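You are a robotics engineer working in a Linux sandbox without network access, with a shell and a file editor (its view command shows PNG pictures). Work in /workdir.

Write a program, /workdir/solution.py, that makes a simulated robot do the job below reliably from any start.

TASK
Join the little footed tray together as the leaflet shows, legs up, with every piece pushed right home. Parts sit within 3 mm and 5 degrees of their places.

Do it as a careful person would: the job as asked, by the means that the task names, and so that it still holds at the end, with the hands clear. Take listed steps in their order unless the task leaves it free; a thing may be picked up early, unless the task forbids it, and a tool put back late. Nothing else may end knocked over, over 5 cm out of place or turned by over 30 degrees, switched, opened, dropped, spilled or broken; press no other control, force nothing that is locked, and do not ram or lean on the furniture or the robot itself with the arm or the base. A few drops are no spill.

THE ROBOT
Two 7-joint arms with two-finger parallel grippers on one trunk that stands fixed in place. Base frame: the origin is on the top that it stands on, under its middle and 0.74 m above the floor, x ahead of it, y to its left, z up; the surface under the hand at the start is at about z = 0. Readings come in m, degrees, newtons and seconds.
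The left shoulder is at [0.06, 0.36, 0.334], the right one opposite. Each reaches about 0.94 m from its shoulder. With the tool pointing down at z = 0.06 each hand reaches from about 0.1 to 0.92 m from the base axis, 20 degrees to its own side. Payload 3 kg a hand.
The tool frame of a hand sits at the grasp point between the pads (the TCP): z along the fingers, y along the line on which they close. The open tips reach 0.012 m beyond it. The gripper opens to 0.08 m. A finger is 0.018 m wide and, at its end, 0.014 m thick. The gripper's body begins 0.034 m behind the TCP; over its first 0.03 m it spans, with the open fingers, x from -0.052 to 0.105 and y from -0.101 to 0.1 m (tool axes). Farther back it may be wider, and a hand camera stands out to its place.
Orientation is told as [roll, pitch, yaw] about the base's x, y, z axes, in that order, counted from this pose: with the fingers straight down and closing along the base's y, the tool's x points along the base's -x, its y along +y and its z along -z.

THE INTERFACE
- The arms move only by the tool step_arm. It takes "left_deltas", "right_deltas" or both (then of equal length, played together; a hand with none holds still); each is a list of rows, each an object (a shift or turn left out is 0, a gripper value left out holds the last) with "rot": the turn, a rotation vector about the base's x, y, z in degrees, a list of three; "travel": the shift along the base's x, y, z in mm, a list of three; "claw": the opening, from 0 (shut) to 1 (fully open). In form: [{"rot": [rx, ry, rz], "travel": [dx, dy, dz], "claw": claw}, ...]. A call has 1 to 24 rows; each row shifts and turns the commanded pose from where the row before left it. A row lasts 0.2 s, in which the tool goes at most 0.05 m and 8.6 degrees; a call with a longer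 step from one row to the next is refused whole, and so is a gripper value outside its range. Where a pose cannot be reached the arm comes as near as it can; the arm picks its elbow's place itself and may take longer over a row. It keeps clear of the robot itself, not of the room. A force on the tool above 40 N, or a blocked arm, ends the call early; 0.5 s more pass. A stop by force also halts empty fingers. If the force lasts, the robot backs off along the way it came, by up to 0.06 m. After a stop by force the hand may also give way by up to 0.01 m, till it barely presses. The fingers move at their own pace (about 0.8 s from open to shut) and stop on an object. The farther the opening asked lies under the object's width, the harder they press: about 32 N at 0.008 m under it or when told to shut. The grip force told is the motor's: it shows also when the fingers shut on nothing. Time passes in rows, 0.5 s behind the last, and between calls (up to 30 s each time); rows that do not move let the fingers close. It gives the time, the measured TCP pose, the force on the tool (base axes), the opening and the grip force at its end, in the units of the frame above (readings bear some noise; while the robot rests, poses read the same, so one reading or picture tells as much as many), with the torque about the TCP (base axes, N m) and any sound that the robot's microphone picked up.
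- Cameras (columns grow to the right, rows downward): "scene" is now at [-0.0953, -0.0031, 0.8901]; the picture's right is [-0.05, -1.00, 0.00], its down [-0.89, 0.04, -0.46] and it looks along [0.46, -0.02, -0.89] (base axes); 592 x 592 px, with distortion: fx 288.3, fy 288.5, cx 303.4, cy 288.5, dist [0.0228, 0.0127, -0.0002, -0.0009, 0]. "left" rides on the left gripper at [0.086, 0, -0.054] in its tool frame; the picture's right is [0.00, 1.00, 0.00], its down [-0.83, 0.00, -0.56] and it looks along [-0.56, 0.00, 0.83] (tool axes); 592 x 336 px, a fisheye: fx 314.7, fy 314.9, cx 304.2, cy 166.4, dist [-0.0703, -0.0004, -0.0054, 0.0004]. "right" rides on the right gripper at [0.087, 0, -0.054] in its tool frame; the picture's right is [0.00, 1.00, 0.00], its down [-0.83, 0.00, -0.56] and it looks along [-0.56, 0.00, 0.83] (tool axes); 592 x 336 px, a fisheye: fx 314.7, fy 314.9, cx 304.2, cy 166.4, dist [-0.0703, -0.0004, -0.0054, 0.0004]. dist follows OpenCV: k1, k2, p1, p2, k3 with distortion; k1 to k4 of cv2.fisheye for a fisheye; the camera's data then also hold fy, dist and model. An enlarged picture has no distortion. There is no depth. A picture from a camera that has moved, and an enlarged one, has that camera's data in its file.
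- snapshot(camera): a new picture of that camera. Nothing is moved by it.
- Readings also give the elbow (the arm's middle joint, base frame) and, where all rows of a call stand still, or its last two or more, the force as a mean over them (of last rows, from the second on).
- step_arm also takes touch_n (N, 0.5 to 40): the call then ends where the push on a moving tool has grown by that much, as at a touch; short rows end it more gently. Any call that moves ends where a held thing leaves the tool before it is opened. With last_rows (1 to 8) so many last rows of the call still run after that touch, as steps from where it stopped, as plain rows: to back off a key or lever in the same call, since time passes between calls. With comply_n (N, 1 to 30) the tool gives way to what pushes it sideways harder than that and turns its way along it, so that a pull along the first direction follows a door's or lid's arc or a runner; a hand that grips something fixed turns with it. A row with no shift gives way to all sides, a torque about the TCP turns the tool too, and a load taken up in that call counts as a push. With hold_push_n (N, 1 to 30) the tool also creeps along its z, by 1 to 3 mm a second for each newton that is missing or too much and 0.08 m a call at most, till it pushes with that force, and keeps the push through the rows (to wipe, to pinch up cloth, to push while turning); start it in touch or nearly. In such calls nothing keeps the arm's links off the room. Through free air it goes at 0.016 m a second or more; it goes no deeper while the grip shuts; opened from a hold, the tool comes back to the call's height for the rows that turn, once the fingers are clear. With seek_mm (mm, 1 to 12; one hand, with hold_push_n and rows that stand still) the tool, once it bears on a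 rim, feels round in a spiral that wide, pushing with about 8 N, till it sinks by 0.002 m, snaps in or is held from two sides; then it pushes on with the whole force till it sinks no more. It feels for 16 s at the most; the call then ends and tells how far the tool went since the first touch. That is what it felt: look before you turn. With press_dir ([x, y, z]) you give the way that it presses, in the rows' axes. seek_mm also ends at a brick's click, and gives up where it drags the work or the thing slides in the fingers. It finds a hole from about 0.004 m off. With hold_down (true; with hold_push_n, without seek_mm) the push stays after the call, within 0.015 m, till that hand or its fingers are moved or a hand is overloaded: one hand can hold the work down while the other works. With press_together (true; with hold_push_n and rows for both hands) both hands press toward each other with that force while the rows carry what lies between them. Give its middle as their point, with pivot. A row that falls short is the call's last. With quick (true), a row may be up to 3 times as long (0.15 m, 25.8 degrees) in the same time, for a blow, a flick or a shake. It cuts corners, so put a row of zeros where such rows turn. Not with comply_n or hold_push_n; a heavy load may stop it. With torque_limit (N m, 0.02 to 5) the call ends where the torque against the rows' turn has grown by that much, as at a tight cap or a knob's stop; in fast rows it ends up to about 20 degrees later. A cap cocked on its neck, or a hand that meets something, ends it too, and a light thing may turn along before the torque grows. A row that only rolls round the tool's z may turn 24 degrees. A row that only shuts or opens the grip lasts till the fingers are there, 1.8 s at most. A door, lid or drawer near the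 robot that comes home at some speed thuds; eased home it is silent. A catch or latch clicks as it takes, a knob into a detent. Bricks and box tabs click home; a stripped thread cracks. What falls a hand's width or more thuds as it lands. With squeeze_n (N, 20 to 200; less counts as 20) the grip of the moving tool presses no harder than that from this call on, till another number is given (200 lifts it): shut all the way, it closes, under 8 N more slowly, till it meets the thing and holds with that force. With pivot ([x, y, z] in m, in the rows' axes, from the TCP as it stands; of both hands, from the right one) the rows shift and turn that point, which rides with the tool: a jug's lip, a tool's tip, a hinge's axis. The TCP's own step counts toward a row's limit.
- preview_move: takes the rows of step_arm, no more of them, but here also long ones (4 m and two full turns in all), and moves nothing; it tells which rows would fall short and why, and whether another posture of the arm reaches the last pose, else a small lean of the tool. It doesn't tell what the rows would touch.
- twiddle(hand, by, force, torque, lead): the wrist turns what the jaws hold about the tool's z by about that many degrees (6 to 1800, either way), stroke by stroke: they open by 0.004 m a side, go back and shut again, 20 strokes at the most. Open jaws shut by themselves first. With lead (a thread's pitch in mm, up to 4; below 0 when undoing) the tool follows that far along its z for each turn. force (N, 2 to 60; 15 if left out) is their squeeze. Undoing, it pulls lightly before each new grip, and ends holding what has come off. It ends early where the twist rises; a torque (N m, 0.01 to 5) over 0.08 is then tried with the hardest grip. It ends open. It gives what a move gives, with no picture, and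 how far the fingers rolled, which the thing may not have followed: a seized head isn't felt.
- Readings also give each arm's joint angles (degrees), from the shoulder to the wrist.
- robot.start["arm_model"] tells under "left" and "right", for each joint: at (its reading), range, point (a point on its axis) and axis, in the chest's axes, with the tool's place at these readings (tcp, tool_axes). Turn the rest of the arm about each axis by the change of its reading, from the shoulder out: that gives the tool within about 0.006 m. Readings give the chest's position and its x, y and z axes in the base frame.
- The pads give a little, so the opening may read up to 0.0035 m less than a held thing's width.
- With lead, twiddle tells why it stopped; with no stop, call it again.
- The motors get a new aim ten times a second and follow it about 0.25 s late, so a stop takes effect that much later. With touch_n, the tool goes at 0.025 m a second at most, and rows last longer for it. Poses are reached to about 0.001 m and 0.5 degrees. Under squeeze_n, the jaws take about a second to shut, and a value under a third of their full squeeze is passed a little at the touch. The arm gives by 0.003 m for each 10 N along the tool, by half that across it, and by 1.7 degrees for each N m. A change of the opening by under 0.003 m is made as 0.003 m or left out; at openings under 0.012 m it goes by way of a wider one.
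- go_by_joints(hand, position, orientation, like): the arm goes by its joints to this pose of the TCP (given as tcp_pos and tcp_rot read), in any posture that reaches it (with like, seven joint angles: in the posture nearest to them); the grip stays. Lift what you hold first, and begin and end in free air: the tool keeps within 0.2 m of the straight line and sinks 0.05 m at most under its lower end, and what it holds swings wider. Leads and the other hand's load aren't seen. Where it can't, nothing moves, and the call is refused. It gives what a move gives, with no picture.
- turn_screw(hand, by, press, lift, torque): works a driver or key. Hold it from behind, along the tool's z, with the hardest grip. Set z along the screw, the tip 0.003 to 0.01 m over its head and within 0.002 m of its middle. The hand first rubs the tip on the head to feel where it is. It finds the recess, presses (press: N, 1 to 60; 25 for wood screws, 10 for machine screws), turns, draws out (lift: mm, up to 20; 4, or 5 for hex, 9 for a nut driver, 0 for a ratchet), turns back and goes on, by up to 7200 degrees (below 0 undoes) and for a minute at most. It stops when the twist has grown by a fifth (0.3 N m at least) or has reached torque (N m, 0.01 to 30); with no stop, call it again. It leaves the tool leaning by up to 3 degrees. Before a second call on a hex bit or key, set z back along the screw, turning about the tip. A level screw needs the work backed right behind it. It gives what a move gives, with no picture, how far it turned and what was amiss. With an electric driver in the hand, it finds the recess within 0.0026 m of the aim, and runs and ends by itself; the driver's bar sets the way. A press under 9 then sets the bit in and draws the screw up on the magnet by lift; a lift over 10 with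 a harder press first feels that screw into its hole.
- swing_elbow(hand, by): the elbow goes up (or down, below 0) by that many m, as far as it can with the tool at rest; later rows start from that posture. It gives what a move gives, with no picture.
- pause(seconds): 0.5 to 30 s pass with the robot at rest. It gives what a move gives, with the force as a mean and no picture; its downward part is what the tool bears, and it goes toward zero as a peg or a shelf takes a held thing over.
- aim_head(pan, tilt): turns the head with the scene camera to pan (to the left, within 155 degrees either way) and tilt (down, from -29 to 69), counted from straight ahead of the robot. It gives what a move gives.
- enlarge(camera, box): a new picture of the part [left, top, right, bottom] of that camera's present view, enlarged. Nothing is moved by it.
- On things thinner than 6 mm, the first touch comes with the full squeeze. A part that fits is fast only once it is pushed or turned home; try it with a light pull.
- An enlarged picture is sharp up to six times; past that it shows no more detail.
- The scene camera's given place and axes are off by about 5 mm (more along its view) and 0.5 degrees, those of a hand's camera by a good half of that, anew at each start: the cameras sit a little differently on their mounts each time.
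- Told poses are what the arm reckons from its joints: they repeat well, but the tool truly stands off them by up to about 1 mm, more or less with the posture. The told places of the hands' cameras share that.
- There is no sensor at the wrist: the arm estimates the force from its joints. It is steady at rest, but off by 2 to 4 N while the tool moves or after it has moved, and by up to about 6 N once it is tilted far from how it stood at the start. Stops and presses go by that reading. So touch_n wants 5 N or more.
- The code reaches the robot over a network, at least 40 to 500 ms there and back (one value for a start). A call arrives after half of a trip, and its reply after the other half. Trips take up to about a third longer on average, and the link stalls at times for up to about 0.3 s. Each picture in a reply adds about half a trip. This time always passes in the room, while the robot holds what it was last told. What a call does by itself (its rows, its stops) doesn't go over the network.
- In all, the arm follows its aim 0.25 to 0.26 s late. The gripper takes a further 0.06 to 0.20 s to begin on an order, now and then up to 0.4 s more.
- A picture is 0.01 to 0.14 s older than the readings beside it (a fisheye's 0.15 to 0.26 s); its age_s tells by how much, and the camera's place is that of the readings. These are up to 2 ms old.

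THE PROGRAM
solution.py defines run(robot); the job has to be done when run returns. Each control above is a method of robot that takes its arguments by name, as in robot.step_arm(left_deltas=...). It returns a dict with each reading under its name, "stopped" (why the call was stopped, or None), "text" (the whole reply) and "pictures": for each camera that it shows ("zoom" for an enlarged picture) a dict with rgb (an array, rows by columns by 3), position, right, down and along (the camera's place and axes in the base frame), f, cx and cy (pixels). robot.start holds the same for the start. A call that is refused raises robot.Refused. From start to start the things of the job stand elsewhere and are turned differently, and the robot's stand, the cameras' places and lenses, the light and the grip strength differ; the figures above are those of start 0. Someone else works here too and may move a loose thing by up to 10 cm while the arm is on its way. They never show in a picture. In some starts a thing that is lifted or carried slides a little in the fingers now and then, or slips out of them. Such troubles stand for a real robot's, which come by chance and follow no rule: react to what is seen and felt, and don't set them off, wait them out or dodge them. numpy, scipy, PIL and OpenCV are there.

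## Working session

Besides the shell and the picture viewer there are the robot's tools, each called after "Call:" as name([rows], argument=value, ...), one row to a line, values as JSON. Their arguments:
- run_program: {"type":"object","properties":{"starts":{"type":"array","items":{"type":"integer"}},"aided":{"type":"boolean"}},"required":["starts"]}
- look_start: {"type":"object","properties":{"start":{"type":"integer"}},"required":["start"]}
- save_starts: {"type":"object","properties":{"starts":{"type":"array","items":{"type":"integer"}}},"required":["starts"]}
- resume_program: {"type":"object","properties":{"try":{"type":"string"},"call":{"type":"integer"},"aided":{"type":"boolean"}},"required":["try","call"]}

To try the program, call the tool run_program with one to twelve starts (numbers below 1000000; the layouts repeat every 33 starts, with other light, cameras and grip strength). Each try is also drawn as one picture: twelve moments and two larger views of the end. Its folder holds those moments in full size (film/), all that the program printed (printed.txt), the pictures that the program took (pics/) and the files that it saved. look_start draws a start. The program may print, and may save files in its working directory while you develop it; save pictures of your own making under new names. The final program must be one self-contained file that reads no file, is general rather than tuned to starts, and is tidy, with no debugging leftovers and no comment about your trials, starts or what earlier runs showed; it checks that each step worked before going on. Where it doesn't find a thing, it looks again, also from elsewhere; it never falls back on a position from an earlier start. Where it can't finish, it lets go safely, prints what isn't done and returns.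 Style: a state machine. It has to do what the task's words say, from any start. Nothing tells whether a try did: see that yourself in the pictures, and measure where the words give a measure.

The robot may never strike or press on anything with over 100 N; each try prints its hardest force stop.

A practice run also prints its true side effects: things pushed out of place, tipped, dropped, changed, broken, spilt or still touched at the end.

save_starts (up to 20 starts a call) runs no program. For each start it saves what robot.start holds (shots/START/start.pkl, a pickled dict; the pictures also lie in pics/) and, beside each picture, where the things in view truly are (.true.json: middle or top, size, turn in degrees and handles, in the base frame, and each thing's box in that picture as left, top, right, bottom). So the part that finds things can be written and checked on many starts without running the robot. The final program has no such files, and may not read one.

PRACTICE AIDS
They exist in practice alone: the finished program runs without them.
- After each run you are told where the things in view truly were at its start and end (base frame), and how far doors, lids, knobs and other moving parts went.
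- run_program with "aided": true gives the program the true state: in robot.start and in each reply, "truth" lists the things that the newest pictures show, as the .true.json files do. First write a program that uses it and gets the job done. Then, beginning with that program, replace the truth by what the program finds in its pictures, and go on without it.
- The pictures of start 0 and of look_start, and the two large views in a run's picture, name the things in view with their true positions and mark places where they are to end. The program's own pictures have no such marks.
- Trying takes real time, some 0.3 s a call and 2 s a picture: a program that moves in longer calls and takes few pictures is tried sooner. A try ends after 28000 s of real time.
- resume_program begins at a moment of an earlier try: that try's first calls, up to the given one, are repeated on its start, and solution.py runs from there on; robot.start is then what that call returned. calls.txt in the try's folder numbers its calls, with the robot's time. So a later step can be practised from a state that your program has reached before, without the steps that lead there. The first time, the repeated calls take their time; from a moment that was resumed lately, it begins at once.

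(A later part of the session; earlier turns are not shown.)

```bash
cd /workdir && cat src/g_states.py
```

```text
# ---------------------------------------------------------------------------------------------
# The job, as a state machine: each state does one step, checks it and returns the next state
# ---------------------------------------------------------------------------------------------

MAX_SETBACKS = 40
FAILURES = (Trouble, ValueError, IndexError, cv2.error)  # a step that did not work, or a fit that broke down
# How far a thing that stays level, any piece (x along it) and a held piece (tool axes) may be
# off: most likely, and after a small push or slide.
LEVEL_DOUBTS = np.array([[0.8, 0.8, 0.6, 0.1, 0.1, 0.25], [5, 5, 0.8, 0.15, 0.15, 2.5]])
PIECE_DOUBTS = np.array([[0.8, 0.8, 0.7, 0.15, 0.1, 0.1], LOOSE_DOUBT])
GRIP_DOUBTS = np.array([[0.5, 0.4, 0.5, 0.1, 0.1, 0.1], [5, 0.5, 5, 0.5, 5, 0.5]])
# Where to aim, try after try, when a piece lands beside its joint: along and across the camera's view.
PROBES = ((0, 0), (1.3, 0), (-1.3, 0), (0, 0), (0, 1.3), (0, -1.3), (2.8, 0), (-2.8, 0),
          (1.5, 1.8), (-1.5, -1.8), (1.5, -1.8), (-1.5, 1.8))
HOVER = 220.0  # about how high the tool gets between a piece's stand and its seat
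AHEAD = np.array([500.0, 0.0, 0.0])
SPOTS = [np.array([x, y, 20.0]) for x in (330, 620) for y in (-560, -280, 0, 280, 560)]


class Assembler:
    def __init__(self, robot):
        self.rig, self.bench = Rig(robot), Bench()
        self.job = self.seat = self.origin = None  # the piece in hand: its job, its seat, where it lay
        self.looks = self.misses = 0  # how much looking it has cost, and how often it missed its joint
        self.focus = AHEAD  # the spot to look at after a setback
        self.leads = None  # the spots still to be searched for a lost piece
        self.inspected = None  # the news at the last look at the whole tray
        self.setbacks = 0

    def run(self):
        state = self.survey
        while state:
            try:
                state = state()
            except FAILURES as trouble:
                print(f'Setback: {trouble}.')
                self.setbacks += 1
                state = self.recover if self.setbacks < MAX_SETBACKS else self.finish

    # Getting about.

    def route(self, arm, start, goal):
        """Stops on the lowest clear way from one tool pose to another."""
        load = arm.held
        obstacles = [thing for thing in self.bench.obstacles(load) if thing is not TABLE]
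        for height in np.arange(0 if load else SAFE_HEIGHT, PARK_HEIGHT + 60, 20):
            stops = [raised(start, height), raised(goal, height)]
            tools = np.array(stops[:1] + arm.way(stops[0], stops[1:], 30))
            if ((not load or clearance(load.shape, tools @ arm.grip, obstacles + [TABLE]) > LOAD_ROOM)
                    and clearance(fingers_shape(60), tools, obstacles) > TRAVEL_ROOM
                    and arm.room(tools, obstacles) > TRAVEL_ROOM):
                break
        else:
            stops = [raised(start, 330), raised(goal, 330)]
        stops = [stop for before, stop in zip([start] + stops, stops + [goal]) if apart(before, stop).max() > 0.01]
        return stops or [goal]

    def travel(self, arm, goal, opening=None):
        arm.go(self.route(arm, arm.aim, goal), opening)

    def park(self, *arms):
        for arm in arms:
            if not arm.held and not arm.parked:
                stops = self.route(arm, arm.aim, arm.home)
                arm.go(stops if arm.reaches(stops) else [raised(arm.aim, PARK_HEIGHT)], FULL_OPENING)
                if arm.swivel > 15 or not arm.parked:
                    arm.straighten()

    def can_go(self, arm, *stops):
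        """Gets the other hand out of the way and tells whether this one reaches the stops."""
        self.park(self.rig.other(arm))
        return arm.reaches(self.route(arm, arm.aim, stops[0]) + list(stops[1:]))

    # Looking.

    def look_around(self, point, distance=420.0, count=3, arm=None):
        """Views of a point from several directions, by the hand that gets round it best, or else by the head."""
        arms = sorted(self.rig.arms, key=lambda a: abs(np.linalg.norm((point - a.shoulder)[:2]) - 480))
        views = []
        for arm in [arm] if arm else arms:
            self.park(*[arm] * (arm.swivel > MAX_SWIVEL))
            for tool in self.bench.viewpoints(arm, point, distance, count):
                if self.can_go(arm, tool):
                    self.travel(arm, tool, FULL_OPENING)
                    views.append(self.rig.hand_view(arm))
            if views:
                return views
        self.park(*self.rig.arms)
        return [self.rig.scene_view(point, 260)]

    def find(self, name, shape, likely):
        """Hunts for a standing thing with the head's camera, and then spot by spot with the hands'."""
        def views():
            self.park(*self.rig.arms)
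            yield self.rig.scene_view(likely, 450)
            yield self.rig.scene_view()
            for spot in sorted(SPOTS, key=lambda spot: np.linalg.norm(spot - likely)):
                yield from self.look_around(spot, 460, 1)

        thing = Thing(name, shape, np.eye(4))
        for view in views():
            if hunt([view], thing, self.bench.things(), likely, 750) > (SEEN if self.setbacks else CLEAR):
                return thing
        raise Trouble(f'a {name} is not found')

    def tray_view(self):
        """The head camera's close view of the tray, aligned to it."""
        view = self.rig.scene_view(self.bench.panel.middle + 70 * Z, 190)
        error = CameraError(view.shot_error, (1.5, 1.5, 1.5, 0.02, 0.02, 0.1))
        refine([view], self.bench.tray(), self.bench.things(), [error], (2.5, 1.5, 0.8))
        return view

    def locate(self, views, things, doubts, frame=None):
        """Follows things; if the fit is not clear, hunts around for a better one. Tells whether they are seen."""
        first = things[0]
        quality = follow(views, things, self.bench.things(), doubts, frame)
        if quality < (CLEAR if first not in self.bench.tray()[1:] else FAINT):
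            rival = Piece(first.kind, first.pose) if isinstance(first, Piece) else Thing('', merged(things), first.pose)
            if hunt(views, rival, self.bench.things(*things), first.middle, 160) > max(SEEN, quality + 0.08):
                move_together(things, rival.pose)
                return True
        return quality > FAINT

    def locate_standing(self, views, things):
        move_together(things, levelled(things[0].pose))
        return self.locate(views, things, LEVEL_DOUBTS)

    def locate_piece(self, views, piece):
        return self.locate(views, [piece], PIECE_DOUBTS, piece.pose @ lengthwise(piece))

    def locate_held(self, views, arm, doubts):
        """Measures how the piece sits in the fingers, where it may have slid or swung."""
        piece = arm.held
        quality = follow(views, [piece], self.bench.things(), doubts, arm.pose)
        if quality < CLEAR:
            needed = max(SEEN, quality + 0.08)
            swings = [turn(Y, pitch) for pitch in (0, -15, 15, -30, 30, -50, 50, -75, 75)]
            swings += [turn(arm.grip[:3, :3] @ piece.kind.long_axis, roll) for roll in (-20, 20)]
            for swung, sink in itertools.product(swings, (0, 12)):
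                rival = Piece(piece.kind, shift(z=-sink) @ arm.pose @ swung @ arm.grip)
                rival_quality = track(views, [rival], self.bench.things(piece), 1.5 * doubts[-1], arm.pose)
                if rival_quality > needed:
                    piece.pose, quality, needed = rival.pose, rival_quality, rival_quality
        arm.note_grip()
        return quality > FAINT

    def review(self, views, centre):
        """Checks each thing that the views show well, and hunts around the centre for lost pieces."""
        bench = self.bench
        if exposure(views, bench.panel, bench.things()) > 0.7:
            self.locate_standing(views, bench.tray())
        for board, *stock in map(bench.stocked, bench.boards):
            if (exposure(views, board, bench.things()) > 0.7
                    and follow(views, [board], bench.things(), LEVEL_DOUBTS) < SEEN and stock):
                self.locate_standing(views, [board] + stock)
        for piece in bench.pieces:
            if not piece.lost and exposure(views, piece, bench.things()) > 0.6:
                piece.lost = not self.locate_piece(views, piece)
                bench.book(piece, HOME if piece.place is None else 2 * HOME)
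        for piece in sorted(bench.lost(), key=lambda piece: -np.ptp(piece.shape.corners, axis=0).max()):
            rivals = [Piece(piece.kind, where) for where in [piece.pose] * 2 + bench.vacancies(piece.kind)]
            qualities = [hunt(views, rivals[0], bench.things(), centre, 260)]
            qualities += [follow(views, [rival], bench.things(), PIECE_DOUBTS, rival.pose @ lengthwise(rival))
                          for rival in rivals[1:]]
            qualities *= np.array([exposure(views, rival, bench.things()) > 0.5 for rival in rivals])
            if max(qualities) > (SEEN + CLEAR) / 2:
                piece.pose, piece.lost = rivals[np.argmax(qualities)].pose, False
                bench.book(piece)

    def leads_to(self, piece):
        """Spots where a lost piece may lie: what the head's camera suggests, then all of the table."""
        spots = sorted(SPOTS, key=lambda spot: np.linalg.norm(spot - piece.middle))
        for spot in [piece.middle * [1, 1, 0]] + spots:
            self.park(*self.rig.arms)
            rival = Piece(piece.kind, piece.pose)
            if hunt([self.rig.scene_view(spot, 220)], rival, self.bench.things(), spot, 260) > SEEN:
                piece.pose = rival.pose
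                yield piece.middle
        yield from spots

    def news(self):
        """What calls for a new look at the whole tray when it changes."""
        return self.bench.next_kind(), self.setbacks, self.rig.thuds

    # The states: finding out where things are.

    def survey(self):
        """Finds the leaflet's stand, the panel and the two boards."""
        rig, bench = self.rig, self.bench
        for arm in rig.arms:
            arm.go([raised(arm.aim, PARK_HEIGHT), arm.home], FULL_OPENING)
        leaflet = Thing('leaflet', LEAFLET, np.eye(4))
        for point in (None, 0.4 * AHEAD):
            if not bench.leaflet and hunt([rig.scene_view(point, 400)], leaflet, [], 0.6 * AHEAD, 750) > SEEN:
                bench.leaflet = leaflet
        bench.panel = self.find('panel', PANEL, AHEAD)
        bench.boards.append(self.find('board', LOADED_BOARD, bench.panel.middle))
        bench.boards.append(self.find('board', LOADED_BOARD, 2 * bench.panel.middle - bench.boards[0].middle))
        return self.calibrate

    def calibrate(self):
        """Adjusts the cameras' mounts and the standing things to views from all cameras, and finds the pieces."""
        rig, bench = self.rig, self.bench
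        self.park(*rig.arms)
        whole, views = rig.scene_view(), [rig.scene_view(bench.panel.middle, 480)]
        centres = [transform(board.pose, np.array([0, 35, 10])) for board in bench.boards]
        looks = [self.look_around(centre) for centre in centres]
        views += sum(looks, [])
        for arm in rig.arms:
            if not any(view.mount_error is arm.mount_error for view in views):
                views += self.look_around(bench.panel.middle, arm=arm)
        things = [bench.panel] + bench.boards
        adjust(views, things, bench.things(), [rig.scene_error] + [arm.mount_error for arm in rig.arms])
        if min(agreement(views, [thing], bench.things()) for thing in things) < FAINT:
            raise Trouble('the pictures do not agree')
        if bench.leaflet:
            track([whole], [bench.leaflet], bench.things(), STANDING_DOUBT)
        for board in bench.boards:
            board.shape = BOARD
            bench.pieces += [Piece(kind, board.pose @ where) for kind in LEAFLET_ORDER for where in kind.shelf]
        for board, look, centre in zip(bench.boards, looks, centres):
            bench.pieces.append(Piece(RUNNER, board.pose @ RUNNER_REST, lost=True))
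            self.review(look, centre)
        return self.choose

    def search(self):
        """Looks closely at the spot in doubt."""
        centre = self.focus * [1, 1, 0] + 20 * Z
        self.review(self.look_around(centre), centre)
        return self.choose

    def sweep(self):
        """Follows the next lead to a lost piece."""
        for self.focus in self.leads:
            return self.search
        return self.finish

    # The states: taking a piece.

    def choose(self):
        """Picks the next piece in the leaflet's order, and the hand and the grasp for it."""
        bench, arms = self.bench, self.rig.arms
        kind = bench.next_kind()
        if self.setbacks < MAX_SETBACKS and bench.tray()[1:] and self.inspected != self.news():
            return self.inspect
        if self.setbacks >= MAX_SETBACKS or kind is None:
            return self.finish
        for piece in bench.lost(kind):
            self.leads = self.leads or self.leads_to(piece)
            return self.sweep
        self.leads = None
        self.park(*[arm for arm in arms if arm.swivel > MAX_SWIVEL])
        strays, pieces = bench.strays(), bench.loose(kind)
        others = [piece for piece in pieces if piece not in strays]
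        for job in itertools.chain(bench.jobs(arms, strays), bench.jobs(arms, others)):
            tool, target = job.grasp.tool, job.target
            if self.can_go(job.arm, stand_off(tool), tool, raised(tool, HOVER), raised(target, HOVER), target):
                self.job = job
                return self.approach if job.grasp.hold else self.drag
        self.focus = pieces[0].middle
        raise Trouble(f'no hand can take a {kind.name}')

    def approach(self):
        """Stops short of the piece and looks where exactly it is."""
        arm, piece, grasp = self.job[:3]
        self.focus, expected = piece.middle, piece.pose
        piece.failures += 1
        self.travel(arm, stand_off(grasp.tool), FULL_OPENING)
        piece.lost = not self.locate([self.rig.hand_view(arm)], [piece], LEVEL_DOUBTS)
        if piece.lost or (apart(expected @ lengthwise(piece), piece.pose @ lengthwise(piece)) > (2.5, 4)).any():
            self.focus = piece.middle
            raise Trouble(f'the {piece.name} is not where it was')
        self.job = self.job._replace(grasp=grasp._replace(tool=piece.pose @ inverse(expected) @ grasp.tool))
        return self.grasp

    def grasp(self):
        """Takes the piece and lifts it; one that already sticks in its joint is only set right and pressed home."""
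        arm, piece, grasp = self.job[:3]
        arm.go([stand_off(grasp.tool)], grasp.opening)
        unladen = arm.load
        self.close_on(arm, piece, grasp)
        self.looks = self.misses = 0
        self.origin, self.seat = piece.pose, self.bench.joint_of(piece)
        if self.seat:
            arm.feel(self.hover_pose(self.height_left()), step=2.0, force=9)
            return self.press
        if arm.feel(shift(z=20) @ arm.aim, force=12) or arm.load - unladen > 4 + piece.failures / 2:
            if not arm.empty:
                arm.feel(self.origin @ inverse(arm.grip), step=4.0)
                self.let_go(arm)
            raise Trouble(f'the {piece.name} does not come up freely')
        return self.carry

    def close_on(self, arm, piece, grasp):
        """Goes in from the stand-off and shuts the fingers, which square the piece up between them."""
        if arm.feel(grasp.tool) and apart(arm.pose, grasp.tool)[0] > 3:
            raise Trouble(f'the fingers met something on the way to the {piece.name}')
        arm.set_opening(0)
        if not -3.5 < arm.gap - grasp.hold.width < 6:
            arm.set_opening(grasp.opening)
            raise Trouble(f'the fingers missed the {piece.name}')
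        arm.held, arm.hold = piece, grasp.hold
        arm.grip = squared(inverse(arm.pose) @ piece.pose, grasp.hold, arm.askew)
        piece.pose = arm.pose @ arm.grip

    def let_go(self, arm):
        arm.held = None
        arm.set_opening(arm.gap + 14)
        off, clear = retreat(arm.aim)
        arm.feel(off, force=15)
        arm.go([clear], FULL_OPENING)

    # The states: joining a piece.

    def hover_pose(self, height):
        """The tool's pose that holds the piece that high above its seat."""
        return self.bench.panel.pose @ shift(z=height) @ self.seat.goal @ inverse(self.job.arm.grip)

    def leeway(self):
        """The shift by which a leg comes down outside its corner, to pass the aprons' ends."""
        outward = np.sign(self.seat.goal[:3, 3]) * [2.5, 2.5, 0] * (self.job.piece.kind is LEG)
        return shift(*self.bench.panel.pose[:3, :3] @ outward)

    def height_left(self):
        middle = self.job.piece.shape.middle
        return (self.job.piece.middle - transform(self.bench.panel.pose @ self.seat.goal, middle))[2]

    def carry(self):
        """Brings the held piece over a seat, or to whatever detour it needs."""
        arm, piece, place = self.job.arm, self.job.piece, self.job.place
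        if piece.kind is not self.bench.next_kind() or self.looks > len(PROBES) + 4:
            return self.set_down
        for self.seat, _ in up_to(8, self.bench.placements(arm, piece, arm.grip, arm.gap, place, GRIP_SLACK)):
            hover = self.leeway() @ raised(self.hover_pose(piece.kind.entry + 20), SAFE_HEIGHT)
            if not arm.askew and self.can_go(arm, hover, self.hover_pose(0)):
                self.job = self.job._replace(place=self.seat.place)
                self.travel(arm, hover)
                return self.line_up
        return self.hand_over

    def line_up(self):
        """Measures the held piece and the tray in one picture."""
        arm, piece = self.job.arm, self.job.piece
        self.focus, before = self.bench.panel.middle, self.hover_pose(0)
        self.looks += 1
        views = [self.rig.hand_view(arm)]
        if not self.locate_standing(views, self.bench.tray()):
            self.looks += 6
            raise Trouble('the tray is not where it was')
        if not self.locate_held(views + [self.tray_view()], arm, GRIP_DOUBTS):
            self.looks += 4
            raise Trouble(f'the {piece.name} is not in the fingers as it was')
        return self.carry if (apart(before, self.hover_pose(0)) > (4, 2.5)).any() else self.insert

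    def insert(self):
        """Lowers the piece into its joint by feel."""
        arm, piece, entry = self.job.arm, self.job.piece, self.job.piece.kind.entry
        along, across = PROBES[self.misses % len(PROBES)]
        probe = shift(*turn(Z, heading(arm.pose[:3, :3] @ HAND_CAMERA_AXIS))[:3, :3] @ (along, across, 0))
        above, lined_up = (probe @ self.hover_pose(entry + height) for height in (12, 3))
        arm.go([self.leeway() @ raised(above, arm.aim[2, 3])])
        if not arm.feel(self.leeway() @ above):
            arm.go([above, lined_up], step=5.0)
            lag = difference(piece.pose, lined_up @ arm.grip) * [1, 1, 0, 0, 0, 1]
            lined_up = displaced(lined_up @ arm.grip, 0.7 * lag) @ inverse(arm.grip)
            arm.play([lined_up], pressing=True)
            arm.feel(shift(z=-entry - 4.5) @ lined_up, step=2.0 if entry < 20 else 3.0, force=9)
        return self.press if self.height_left() < piece.kind.bite else self.withdraw

    def press(self):
        """Pushes the piece right home."""
        arm = self.job.arm
        if self.height_left() > 2.0:
            arm.feel(shift(z=-self.height_left() - 5) @ arm.aim, step=2.0, force=20)
        if self.height_left() > 2.5:
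            return self.withdraw
        arm.play(line_between(arm.aim, shift(z=-3) @ arm.aim, 1.0), pressing=True)
        return self.release

    def withdraw(self):
        """Lifts a piece that did not go in, for another try."""
        arm, piece = self.job.arm, self.job.piece
        self.misses += 1
        arm.feel(shift(z=max(piece.kind.entry - self.height_left(), 0) + 8) @ arm.aim, force=15)
        if arm.empty:
            raise Trouble(f'the {piece.name} slipped out')
        return self.carry

    def release(self):
        """Lets go, backs off and looks whether the piece sits right home, and the others still do."""
        arm, piece, bench = self.job.arm, self.job.piece, self.bench
        arm.play(line_between(arm.aim, arm.pose, 2.0), pressing=True)
        self.let_go(arm)
        self.focus, piece.pose, piece.place = bench.panel.middle, bench.panel.pose @ self.seat.goal, self.seat.place
        views = [self.rig.hand_view(arm)]
        seen = self.locate_standing(views, bench.tray())
        views.append(self.tray_view())
        piece.lost = not (seen and self.locate_piece(views, piece))
        bench.book(piece)
        if piece.place is None:
            raise Trouble(f'the {piece.name} does not look home')
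        print(f'Joined a {piece.name}.')
        for other in bench.tray()[1:]:
            if exposure(views, other, bench.things()) > 0.45 and agreement(views, [other], bench.things()) < FAINT:
                raise Trouble(f'a joined {other.name} is not where it was')
        return self.choose

    # The states: detours and setbacks.

    def hand_over(self):
        """Passes the piece to the other hand, which takes it the way it has to go in."""
        giver, piece = self.job.arm, self.job.piece
        taker = self.rig.other(giver)
        ways = [] if giver.askew else self.bench.handovers(giver, taker, piece, giver.grip, giver.gap)
        for where, grasp in up_to(8, ways):
            waiting = backed(grasp.tool, 90)
            if self.can_go(giver, where @ inverse(giver.grip)):
                self.travel(giver, where @ inverse(giver.grip))
                if self.can_go(taker, waiting, grasp.tool):
                    break
        else:
            return self.set_down
        self.looks += 3
        self.travel(taker, waiting, FULL_OPENING)
        views = [self.rig.hand_view(giver), self.rig.hand_view(taker)]
        if not self.locate_held(views, giver, GRIP_DOUBTS + [1, 1, 1, 3, 1, 1]):
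            self.looks += 6
            raise Trouble(f'the {piece.name} is not in the fingers as it was')
        grasp = grasp._replace(tool=piece.pose @ inverse(where) @ grasp.tool)
        taker.go([backed(grasp.tool, 60)], grasp.opening)
        self.close_on(taker, piece, grasp)
        self.job = Job(taker, piece, grasp)
        self.let_go(giver)
        self.park(giver)
        return self.carry

    def set_down(self):
        """Lays the held piece on a free spot, or else back where it was."""
        arm, piece = self.job.arm, self.job.piece
        self.setbacks += 1
        for tool in [*up_to(8, self.bench.free_spots(arm, piece, arm.grip, arm.gap)), self.origin @ inverse(arm.grip)]:
            above = shift(z=70) @ tool
            if arm.room([tool], self.bench.obstacles(piece)) > 0 and self.can_go(arm, above, tool):
                self.travel(arm, above)
                arm.feel(shift(z=-4) @ tool, step=4.0, force=6)
                self.let_go(arm)
                self.focus = piece.middle
                return self.search
        raise Trouble(f'there is no spot for the {piece.name}')

    def drag(self):
        """Makes room round a piece that the fingers cannot get at, by drawing a thing along under their tips."""
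        arm, thing, grasp, target, _ = self.job
        self.setbacks += 1
        move = shift(*(target - grasp.tool)[:2, 3])
        self.travel(arm, raised(grasp.tool, SAFE_HEIGHT), 0)
        if not arm.feel(shift(z=10) @ grasp.tool) and arm.feel(shift(z=-6) @ grasp.tool, step=2.0, force=6):
            pressed = shift(z=-2) @ arm.aim
            arm.play([pressed] * 2, pressing=True)
            arm.play(line_between(pressed, move @ pressed, 5.0), pressing=True, touch_n=14)
            move_together(self.bench.carried_by(thing), shift(*(arm.pose - pressed)[:2, 3]) @ thing.pose)
        arm.feel(raised(arm.aim, SAFE_HEIGHT), force=20)
        self.focus = thing.middle
        return self.search

    def recover(self):
        """After a setback: backs the empty hands off, and looks again."""
        self.leads = None
        self.rig.call('pause', seconds=1.0)
        for arm in self.rig.arms:
            if arm.held and arm.empty:
                self.focus, arm.held.lost, arm.held = arm.held.middle, True, None
            if not arm.held and arm.pose[2, 3] < 300:
                ways_out = backed(arm.aim, 50), shift(z=50) @ arm.aim
                arm.feel(max(ways_out, key=lambda tool: min(arm.room([tool], self.bench.obstacles()), 0)), force=20)
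        if not self.bench.pieces:
            self.bench = Bench()
            return self.survey
        return self.step_aside if any(arm.held for arm in self.rig.arms) else self.search

    def step_aside(self):
        """Takes the held piece back over where it came from, so that the head's camera sees the tray."""
        arm = self.job.arm
        self.park(self.rig.other(arm))
        arm.feel(raised(arm.aim, SAFE_HEIGHT + 50), force=15)
        self.travel(arm, raised(self.job.grasp.tool, SAFE_HEIGHT + 50))
        self.locate_standing([self.rig.scene_view(self.bench.panel.middle, 300)], self.bench.tray())
        return self.carry

    def inspect(self):
        """Looks at the whole tray from three sides."""
        self.focus, joined = self.bench.panel.middle, len(self.bench.tray())
        self.review(self.look_around(self.focus + 50 * Z, 380), self.focus)
        self.setbacks += len(self.bench.tray()) < joined
        self.inspected = self.news()
        return self.choose

    def finish(self):
        """Lays down what is still held, takes the hands away and reports."""
        for arm in self.rig.arms:
            with suppress(*FAILURES):
                if arm.held:
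                    self.set_down()
            with suppress(*FAILURES):
                if arm.held:
                    arm.feel(shift(z=-arm.aim[2, 3]) @ arm.aim, force=6)
                    self.let_go(arm)
                self.park(arm)
        joined = Counter(piece.kind for piece in self.bench.pieces if piece.place is not None)
        missing = [f'{len(kind.places) - joined[kind]} x {kind.name}' for kind in LEAFLET_ORDER
                   if joined[kind] < len(kind.places)]
        print('Not joined: ' + ', '.join(missing) if missing else 'The tray is joined.')


def run(robot):
    Assembler(robot).run()
```

```bash
cd /workdir && cat src/e_arm.py src/z_dev.py
```

```text
# ---------------------------------------------------------------------------------------------
# The arms and cameras
# ---------------------------------------------------------------------------------------------

MAX_ROWS = 24
FAST, CARRY, GUARDED = 42.0, 30.0, 12.0  # mm for each row
PARK_HEIGHT = 420.0
PARK_JOINTS = [-58, -17, 0, 128, 0, 70, 0]  # the posture there with the elbow upright
MAX_SWIVEL = 40.0
STICTION = np.array([0.55, 0.55, 0.55, 0.35, 0.35, 0.35])  # how far a free tool may rest off its aim


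class Trouble(Exception):
    """A step did not work out."""


def lean(tools):
    """How far the tools point away from straight down."""
    return np.degrees(np.arccos(np.clip(-tools[..., 2, 2], -1, 1)))


def limb(start, end, thickness):
    length = np.linalg.norm(end - start)
    return Thing('arm', Shape([block(thickness, thickness, -50, length + 50, tone=VAGUE)]),
                 shift(*start) @ swing(Z, end - start))


def line_between(start, end, step):
    """Poses along the straight way, at most a step and 8 degrees apart."""
    distance, angle = apart(start, end)
    count = int(max(distance / step, angle / 8)) + 1
    return [displaced(start, difference(start, end) * (k + 1) / count) for k in range(count)]


def rows_through(start, poses):
    steps = [difference(first, second) for first, second in zip([start] + poses, poses)]
    return [{'travel': step[:3].tolist(), 'rot': step[3:].tolist()} for step in steps]


class Arm:
    def __init__(self, rig, side):
        start = rig.robot.start
        self.rig, self.side, self.sign = rig, side, 1 if side == 'left' else -1
        self.shoulder = np.add(start['chest position'], start['arm_model'][side]['point'][0]) * 1000
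        self.mount_error = np.zeros(6)
        self.held = self.hold = self.grip = None  # the piece in the fingers, how, and its pose in the tool frame
        self.read(start)
        self.aim = self.pose
        self.camera = (inverse(self.pose) @ camera_pose(start['pictures'][side]))[:3, 3]
        self.home = self.from_polar([430, 58 * self.sign, PARK_HEIGHT, 0, 0, 0])

    def read(self, reply):
        axes = Rotation.from_euler('xyz', reply[f'{self.side}_tcp_rot'], degrees=True).as_matrix()
        self.pose = pose(np.array(reply[f'{self.side}_tcp_pos']) * 1000, axes) @ TOOL_DOWN
        self.elbow = np.array(reply[f'{self.side}_elbow']) * 1000
        self.gap = reply[f'{self.side}_finger_gap'] * 1000
        self.load = -reply[f'{self.side}_force'][2]
        self.swivel = abs(reply[f'{self.side}_joint angles'][2])  # of the elbow, out of its upright plane
        if self.held:
            self.held.pose = self.pose @ self.grip

    def note_grip(self):
        self.grip = inverse(self.pose) @ self.held.pose

    @property
    def empty(self):
        return self.gap < 4.0

    @property
    def askew(self):
        """Whether the held piece is wedged between the fingers by its edges."""
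        return self.gap > self.hold.width + 1.0

    @property
    def parked(self):
        return (apart(self.pose, self.home) < 5).all()

    # What the arm can reach, and the room it takes.

    def wrist_frames(self, tools):
        """The tool frames turned about their z so that x points to the shoulder."""
        frames = np.array(tools)
        frames[..., :3, 1] = unit(np.cross(frames[..., :3, 2], self.shoulder - frames[..., :3, 3]))
        frames[..., :3, 0] = np.cross(frames[..., :3, 1], frames[..., :3, 2])
        return frames

    def strain(self, tools):
        """0 for a comfortable tool pose; about 1 where the arm comes to its limits."""
        tools = np.asarray(tools)
        wrists = self.wrist_frames(tools)
        stretch = np.linalg.norm((wrists @ np.r_[WRIST_CENTRE, 1])[..., :3] - self.shoulder, axis=-1)
        cosine, sine = ((tools[..., :3, 0] * wrists[..., :3, axis]).sum(-1) for axis in (0, 1))
        twist = wrapped(45 * self.sign - heading((cosine, sine)))
        to_own = np.linalg.norm(tools[..., :2, 3] - self.shoulder[:2], axis=-1)
        to_other = np.linalg.norm((tools @ np.r_[-120 * Z, 1])[..., :2] - self.shoulder[:2] * (1, -1), axis=-1)
        excess = [(stretch - 600) / 105, (340 - stretch) / 120, (255 - stretch) / 22, (380 - to_own) / 170,
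                  (215 - to_other) / 25, (np.abs(twist) - 120) / 38, np.abs(twist) / 450, lean(tools) / 100]
        return (np.maximum(excess, 0) ** 2).sum(0)

    def elbow_frames(self, wrists):
        """Level frames at the elbow, if it stands upright, for a list of the wrist's frames."""
        spans = (wrists @ np.r_[WRIST_CENTRE, 1])[:, :3] - self.shoulder
        lengths, along = np.linalg.norm(spans, axis=1, keepdims=True), unit(spans)
        ahead = np.clip((UPPER_ARM ** 2 - FOREARM ** 2 + lengths ** 2) / (2 * lengths), -UPPER_ARM, UPPER_ARM)
        elbows = self.shoulder + ahead * along + np.sqrt(UPPER_ARM ** 2 - ahead ** 2) * unit(Z - along * along[:, 2:])
        levels = unit(along * [1, 1, 0])
        return [pose(elbow, np.c_[level, np.cross(Z, level), Z]) for elbow, level in zip(elbows, levels)]

    def room(self, tools, things):
        """The least room around the hand, the wrist and the elbow at the tool poses; the arm minds the trunk itself."""
        foreign, wrists = [thing for thing in things if thing is not TRUNK], self.wrist_frames(tools)
        tall = [thing for thing in foreign if thing.shape is LEAFLET]
        return min(clearance(PALM, tools, things), clearance(WRIST, wrists, foreign),
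                   clearance(ELBOW, self.elbow_frames(wrists), tall))

    def fingers(self):
        return Thing('fingers', fingers_shape(round(self.gap)), self.pose)

    def body(self):
        wrist = self.wrist_frames(self.pose)
        return [self.fingers(), Thing('palm', PALM, self.pose), Thing('wrist', WRIST, wrist),
                limb(self.shoulder, self.elbow, 140),
                limb(self.elbow, transform(wrist, WRIST_CENTRE), 130)]

    # Ways. Long ones go round the shoulder, which keeps the last joint within its range.

    def polar(self, tool):
        """Radius, bearing and height of the tool, its lean (two numbers) and its twist."""
        offset = tool[:3, 3] - self.shoulder
        local = turn(Z, -heading(offset)) @ tool @ TOOL_DOWN
        tilt = swing(Z, local[:3, 2])
        twist = wrapped(heading(tilt[:3, :3].T @ local[:3, 0]), -45 * self.sign)
        return np.r_[np.linalg.norm(offset[:2]), heading(offset), tool[2, 3], difference(np.eye(4), tilt)[3:5], twist]

    def from_polar(self, values):
        radius, bearing, height, lean_x, lean_y, twist = values
        return (shift(*self.shoulder[:2]) @ turn(Z, bearing) @ shift(radius, 0, height)
                @ motion(np.array([0, 0, 0, lean_x, lean_y, 0])) @ turn(Z, twist) @ TOOL_DOWN)

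    def way(self, start, stops, step):
        poses = []
        for end in stops:
            if (apart(start, end) < (170, 15)).all():
                poses += line_between(start, end, step)
            else:
                first, last = self.polar(start), self.polar(end)
                change = last - first
                length = np.linalg.norm([change[0], np.radians(change[1]) * max(first[0], last[0]), change[2]])
                angle = abs(change[1] + change[5]) + np.linalg.norm(change[3:5])
                for share in np.linspace(0, 1, int(max(length / step, angle / 7.8)) + 2)[1:]:
                    poses += line_between(poses[-1] if poses else start, self.from_polar(first + change * share), 49)
            start = end
        return poses

    def reaches(self, stops):
        """Asks the robot whether the arm can go through these poses from where it stands."""
        ways = [self.way(start, [end], FAST) for start, end in zip([self.aim] + stops, stops)]
        stride = max(5, sum(map(len, ways)) // (MAX_ROWS - len(stops)) + 1)
        poses = [tool for way in ways for tool in way[::-stride][::-1]]
        try:
            reply = self.rig.robot.preview_move(**{f'{self.side}_deltas': rows_through(self.aim, poses)})
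        except self.rig.robot.Refused:
            return False
        return 'fall short' not in reply['text']

    # Moving.

    def play(self, poses, opening=None, pressing=False, **options):
        """Sends the tool through the poses; gives the reason if it was stopped, else None."""
        for first in range(0, len(poses), MAX_ROWS):
            part, start = poses[first:first + MAX_ROWS], self.aim
            rows = rows_through(start, part)
            if opening is not None:
                rows[0]['claw'] = float(np.clip(opening / FULL_OPENING, 0, 1))
            stopped = self.rig.call('step_arm', **{f'{self.side}_deltas': rows}, **options)['stopped']
            self.aim = part[-1]
            if not stopped and (apart(self.pose, self.aim) > (12, 6)).any():
                stopped = 'it fell short'
            if stopped:
                self.aim = min(line_between(start, part[-1], 0.2), key=lambda p: apart(p, self.pose).sum())
            if stopped or not pressing:
                self.aim = displaced(self.pose, np.clip(difference(self.pose, self.aim), -STICTION, STICTION))
            if stopped:
                return stopped
        return None

    def go(self, stops, opening=None, step=None):
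        """A move through free air that ends at rest."""
        for _ in range(2):
            poses = self.way(self.aim, stops, step or (CARRY if self.held else FAST))
            stopped = self.play(poses + poses[-1:] * 2, opening)
            if stopped:
                raise Trouble(f'the {self.side} arm was stopped: {stopped}')
            if (apart(self.pose, stops[-1]) < (2.0, 1.2)).all():
                return
            stops = stops[-1:]
        raise Trouble(f'the {self.side} arm fell short')

    def feel(self, goal, step=GUARDED, force=8.0, opening=None):
        """A slow straight move that ends at a touch; tells whether it was stopped."""
        return self.play(line_between(self.aim, goal, step), opening, touch_n=force) is not None

    def set_opening(self, opening):
        self.play([self.aim] * 2, opening)

    def straighten(self):
        """Parks the arm by its joints, with the elbow upright; over many moves that wanders to one side."""
        angles = Rotation.from_matrix((self.home @ TOOL_DOWN)[:3, :3]).as_euler('xyz', degrees=True)
        self.rig.call('go_by_joints', hand=self.side, position=(self.home[:3, 3] / 1000).tolist(),
                      orientation=angles.tolist(), like=PARK_JOINTS)
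        self.aim = self.pose


class Rig:
    """The robot's controls, with both arms' readings kept up to date."""

    def __init__(self, robot):
        self.robot = robot
        self.arms = [Arm(self, side) for side in ('left', 'right')]
        self.scene_error = np.zeros(6)
        self.thuds = 0
        self.lenses = dict(robot.start['pictures'])
        self.scene_pose = camera_pose(self.lenses['scene'])

    def call(self, control, **arguments):
        try:
            reply = getattr(self.robot, control)(**arguments)
        except self.robot.Refused as refusal:
            raise Trouble(f'{control} was refused: {refusal}') from refusal
        if 'left_tcp_pos' in reply:
            for arm in self.arms:
                arm.read(reply)
        self.thuds += 'thud' in reply['text']
        return reply

    def other(self, arm):
        return self.arms[arm is self.arms[0]]

    def picture(self, camera, box=None):
        if box is None:
            return self.call('snapshot', camera=camera)['pictures'][camera]
        return self.call('enlarge', camera=camera, box=[int(n) for n in box])['pictures']['zoom']

    def hand_view(self, arm):
        """The enlarged middle of a hand camera's picture, once the arm is at rest."""
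        height, width = self.lenses[arm.side]['rgb'].shape[:2]
        box = [(width - height) / 2, 0, (width + height) / 2, height]
        self.call('pause', seconds=0.5)
        view = View(self.picture(arm.side, box), arm.mount_error, [arm.fingers(), TRUNK] + self.other(arm).body())
        view.told[:3, 3] = transform(arm.pose, arm.camera)  # keeps the camera rigid with the tool's reading
        return view

    def scene_view(self, point=None, radius=200.0):
        """The scene camera's whole picture, or the part around a point."""
        box, lens = None, self.lenses['scene']
        if point is not None:
            local, size = transform(inverse(self.scene_pose), point), lens['rgb'].shape[0]
            half = np.clip(lens['f'] * radius / local[2], size / 12, size / 2)
            middle = np.clip(local[:2] / local[2] * lens['f'] + (lens['cx'], lens['cy']), half, size - half)
            box = np.r_[middle - half, middle + half]
        return View(self.picture('scene', box), self.scene_error,
                    [TRUNK] + [part for arm in self.arms for part in arm.body()])


# ======== development hooks (not part of the final program) ========
import pickle, time, traceback, builtins
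np.set_printoptions(precision=1, suppress=True, linewidth=200)
LOG = dict(pics=[], events=[])
DEV = {}
def _d(T):
    return '%s %s' % (T[:3, 3].round(1), Rotation.from_matrix(T[:3, :3]).as_euler('xyz', degrees=True).round(1))
def _world(A):
    b = A.bench
    return [(t.name, t.pose.copy(), getattr(t, 'place', None), getattr(t, 'lost', False), t.shape is LOADED_BOARD) for t in [b.panel, b.leaflet] + b.boards + b.pieces if t]
def _wrap(obj, name, after):
    f = getattr(obj, name)
    def g(*a, **k):
        r = f(*a, **k); after(r, *a, **k); return r
    setattr(obj, name, g)
def _hooks(A):
    rig = A.rig; G = globals(); n = [0]
    def pic(p, camera, box=None):
        LOG['pics'].append(dict(camera=camera, box=box, picture=p, state=DEV.get('state'), world=_world(A), mounts=[a.mount_error.copy() for a in rig.arms] + [rig.scene_error.copy()],
            arms=[(a.pose, a.gap, a.elbow, a.held and A.bench.pieces.index(a.held), a.grip) for a in rig.arms], truth=DEV.get('truth')))
        print('   pic', len(LOG['pics']) - 1, camera)
    _wrap(rig, 'picture', pic)
    def call(r, control, **k):
        n[0] += 1
        if r.get('truth'): DEV['truth'] = r['truth']
        if 'clock' in r: DEV['clock'] = r['clock']
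        if control == 'step_arm':
            a = rig.arms['right_deltas' in k]
            known = ('clock', 'left_', 'right_', 'chest', 'head')
            extra = [l for l in r['text'].split('\n') if l and not l.startswith(known) and 'joints allow a turn' not in l]
            if 'touch_n' in k or extra or DEV.get('state') in ('insert', 'grasp', 'drag'):
                print('    %s %s F%s gap %.1f j%s %s' % (a.side[0], _d(a.pose @ TOOL_DOWN), np.array(r[a.side + '_force']), a.gap, np.array(r[a.side + '_joint angles'])[:3].round().astype(int), ' | '.join(extra)[:170]))
            if DEV.get('state') == 'insert' and a.held: print('      off', difference(A.bench.panel.pose @ A.seat.goal, a.held.pose).round(2).tolist(), 'view', round(heading(a.pose[:3, :3] @ HAND_CAMERA_AXIS)))
            for l in extra:
                if 'leant' in l or 'heard' in l: DEV['notes'].append('%.0f %s' % (r['clock'], l))
        if control == 'go_by_joints': print('    straighten', k['hand'], r[k['hand'] + '_joint angles'], r['stopped'])
    _wrap(rig, 'call', call)
    for a in rig.arms:
        _wrap(a, 'reaches', lambda r, stops, a=a: r or print('   unreachable', a.side, [a.polar(s).round() for s in stops], a.strain(stops).round(2)))
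    _wrap(rig.robot, 'preview_move', lambda r, **k: 'fall short' in r['text'] and print('   preview:', r['text'][:200].replace('\n', ' | '))) if hasattr(rig.robot, 'preview_move') else 0
    tr = G['track']
    def track(views, things, scenery, doubt, frame=None):
        t = things[0]; f = shift(*t.middle) if frame is None else frame; p = t.pose
        q = tr(views, things, scenery, doubt, frame)
        if not DEV.get('hunting'): print('   track', t.name, len(things), 'q %.2f' % q, difference(np.eye(4), inverse(f) @ t.pose @ inverse(p) @ f), 'sd', doubt[0])
        return q
    G['track'] = track
    hu = G['hunt']
    def hunt(views, thing, *a, **k):
        DEV['hunting'] = 1; t0 = time.time(); q = hu(views, thing, *a, **k); DEV['hunting'] = 0
        print('   hunt', thing.name, 'q %.2f' % q, _d(thing.pose @ lengthwise(thing)), '%.1fs' % (time.time() - t0)); return q
    G['hunt'] = hunt
    _wrap(A, 'calibrate', lambda r, *a: print('   mounts', [np.round(m, 2).tolist() for m in [x.mount_error for x in rig.arms] + [rig.scene_error]]))
    def mis(r, piece):
        if np.abs(r[1]).max() < 15: print('   misfit', piece.name, 'xy %.1f z %.1f..%.1f' % (np.linalg.norm(r[1][:, :2], axis=1).max(), r[1][:, 2].min(), r[1][:, 2].max()))
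    _wrap(Bench, 'misfit', lambda r, b, piece: mis(r, piece))
    _wrap(A, 'insert', lambda r: print('   height left %.1f' % A.height_left()))
    for name in STATES:
        def mk(name, f):
            def g(*a):
                DEV['state'] = name; j = A.job
                print('[%s] t=%.0f cpu=%.0f' % (name, DEV.get('clock', 0), time.process_time() - DEV['t0']), ('%s %s cost %.2f open %d place %s' % (j.arm.side, j.piece.name, j.grasp.cost, j.grasp.opening, j.place)) if name in ('approach', 'drag') else '')
                if DEV.get('stop') and DEV['stop'](A, name): return None
                try: return f(*a)
                except (ValueError, IndexError, cv2.error): print(traceback.format_exc()); raise
            return g
        if hasattr(A, name): setattr(A, name, mk(name, getattr(A, name)))
STATES = 'survey calibrate sweep press withdraw step_aside drag search choose approach grasp carry line_up insert release hand_over set_down recover inspect finish find_tray nudge'.split()
def run(robot):
    DEV.clear(); DEV['notes'] = []; DEV['t0'] = time.process_time(); LOG['pics'].clear()
    out = open('log.txt', 'w'); tail = []
    def pr(*a, **k):
        s = ' '.join(str(x) for x in a); out.write(s + '\n'); out.flush()
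        if s.startswith(('Setback', 'Not', 'The tray', 'Traceback')): tail.append(s)
    globals()['print'] = pr
    globals()['MAX_SETBACKS'] = globals().get('_MAX', 6)
    A = Assembler(robot); _hooks(A); globals().get('_setup', lambda A: 0)(A)
    try:
        A.run()
    except Exception:
        pr(traceback.format_exc())
    LOG['world'] = _world(A); LOG['start'] = dict(robot.start)
    pickle.dump(LOG, open('log.pkl', 'wb'))
    builtins.print('\n'.join([t[:90] if t[0] == 'S' else t for t in tail[:4] + tail[4:][-2:]] + DEV['notes'][:3]))
```

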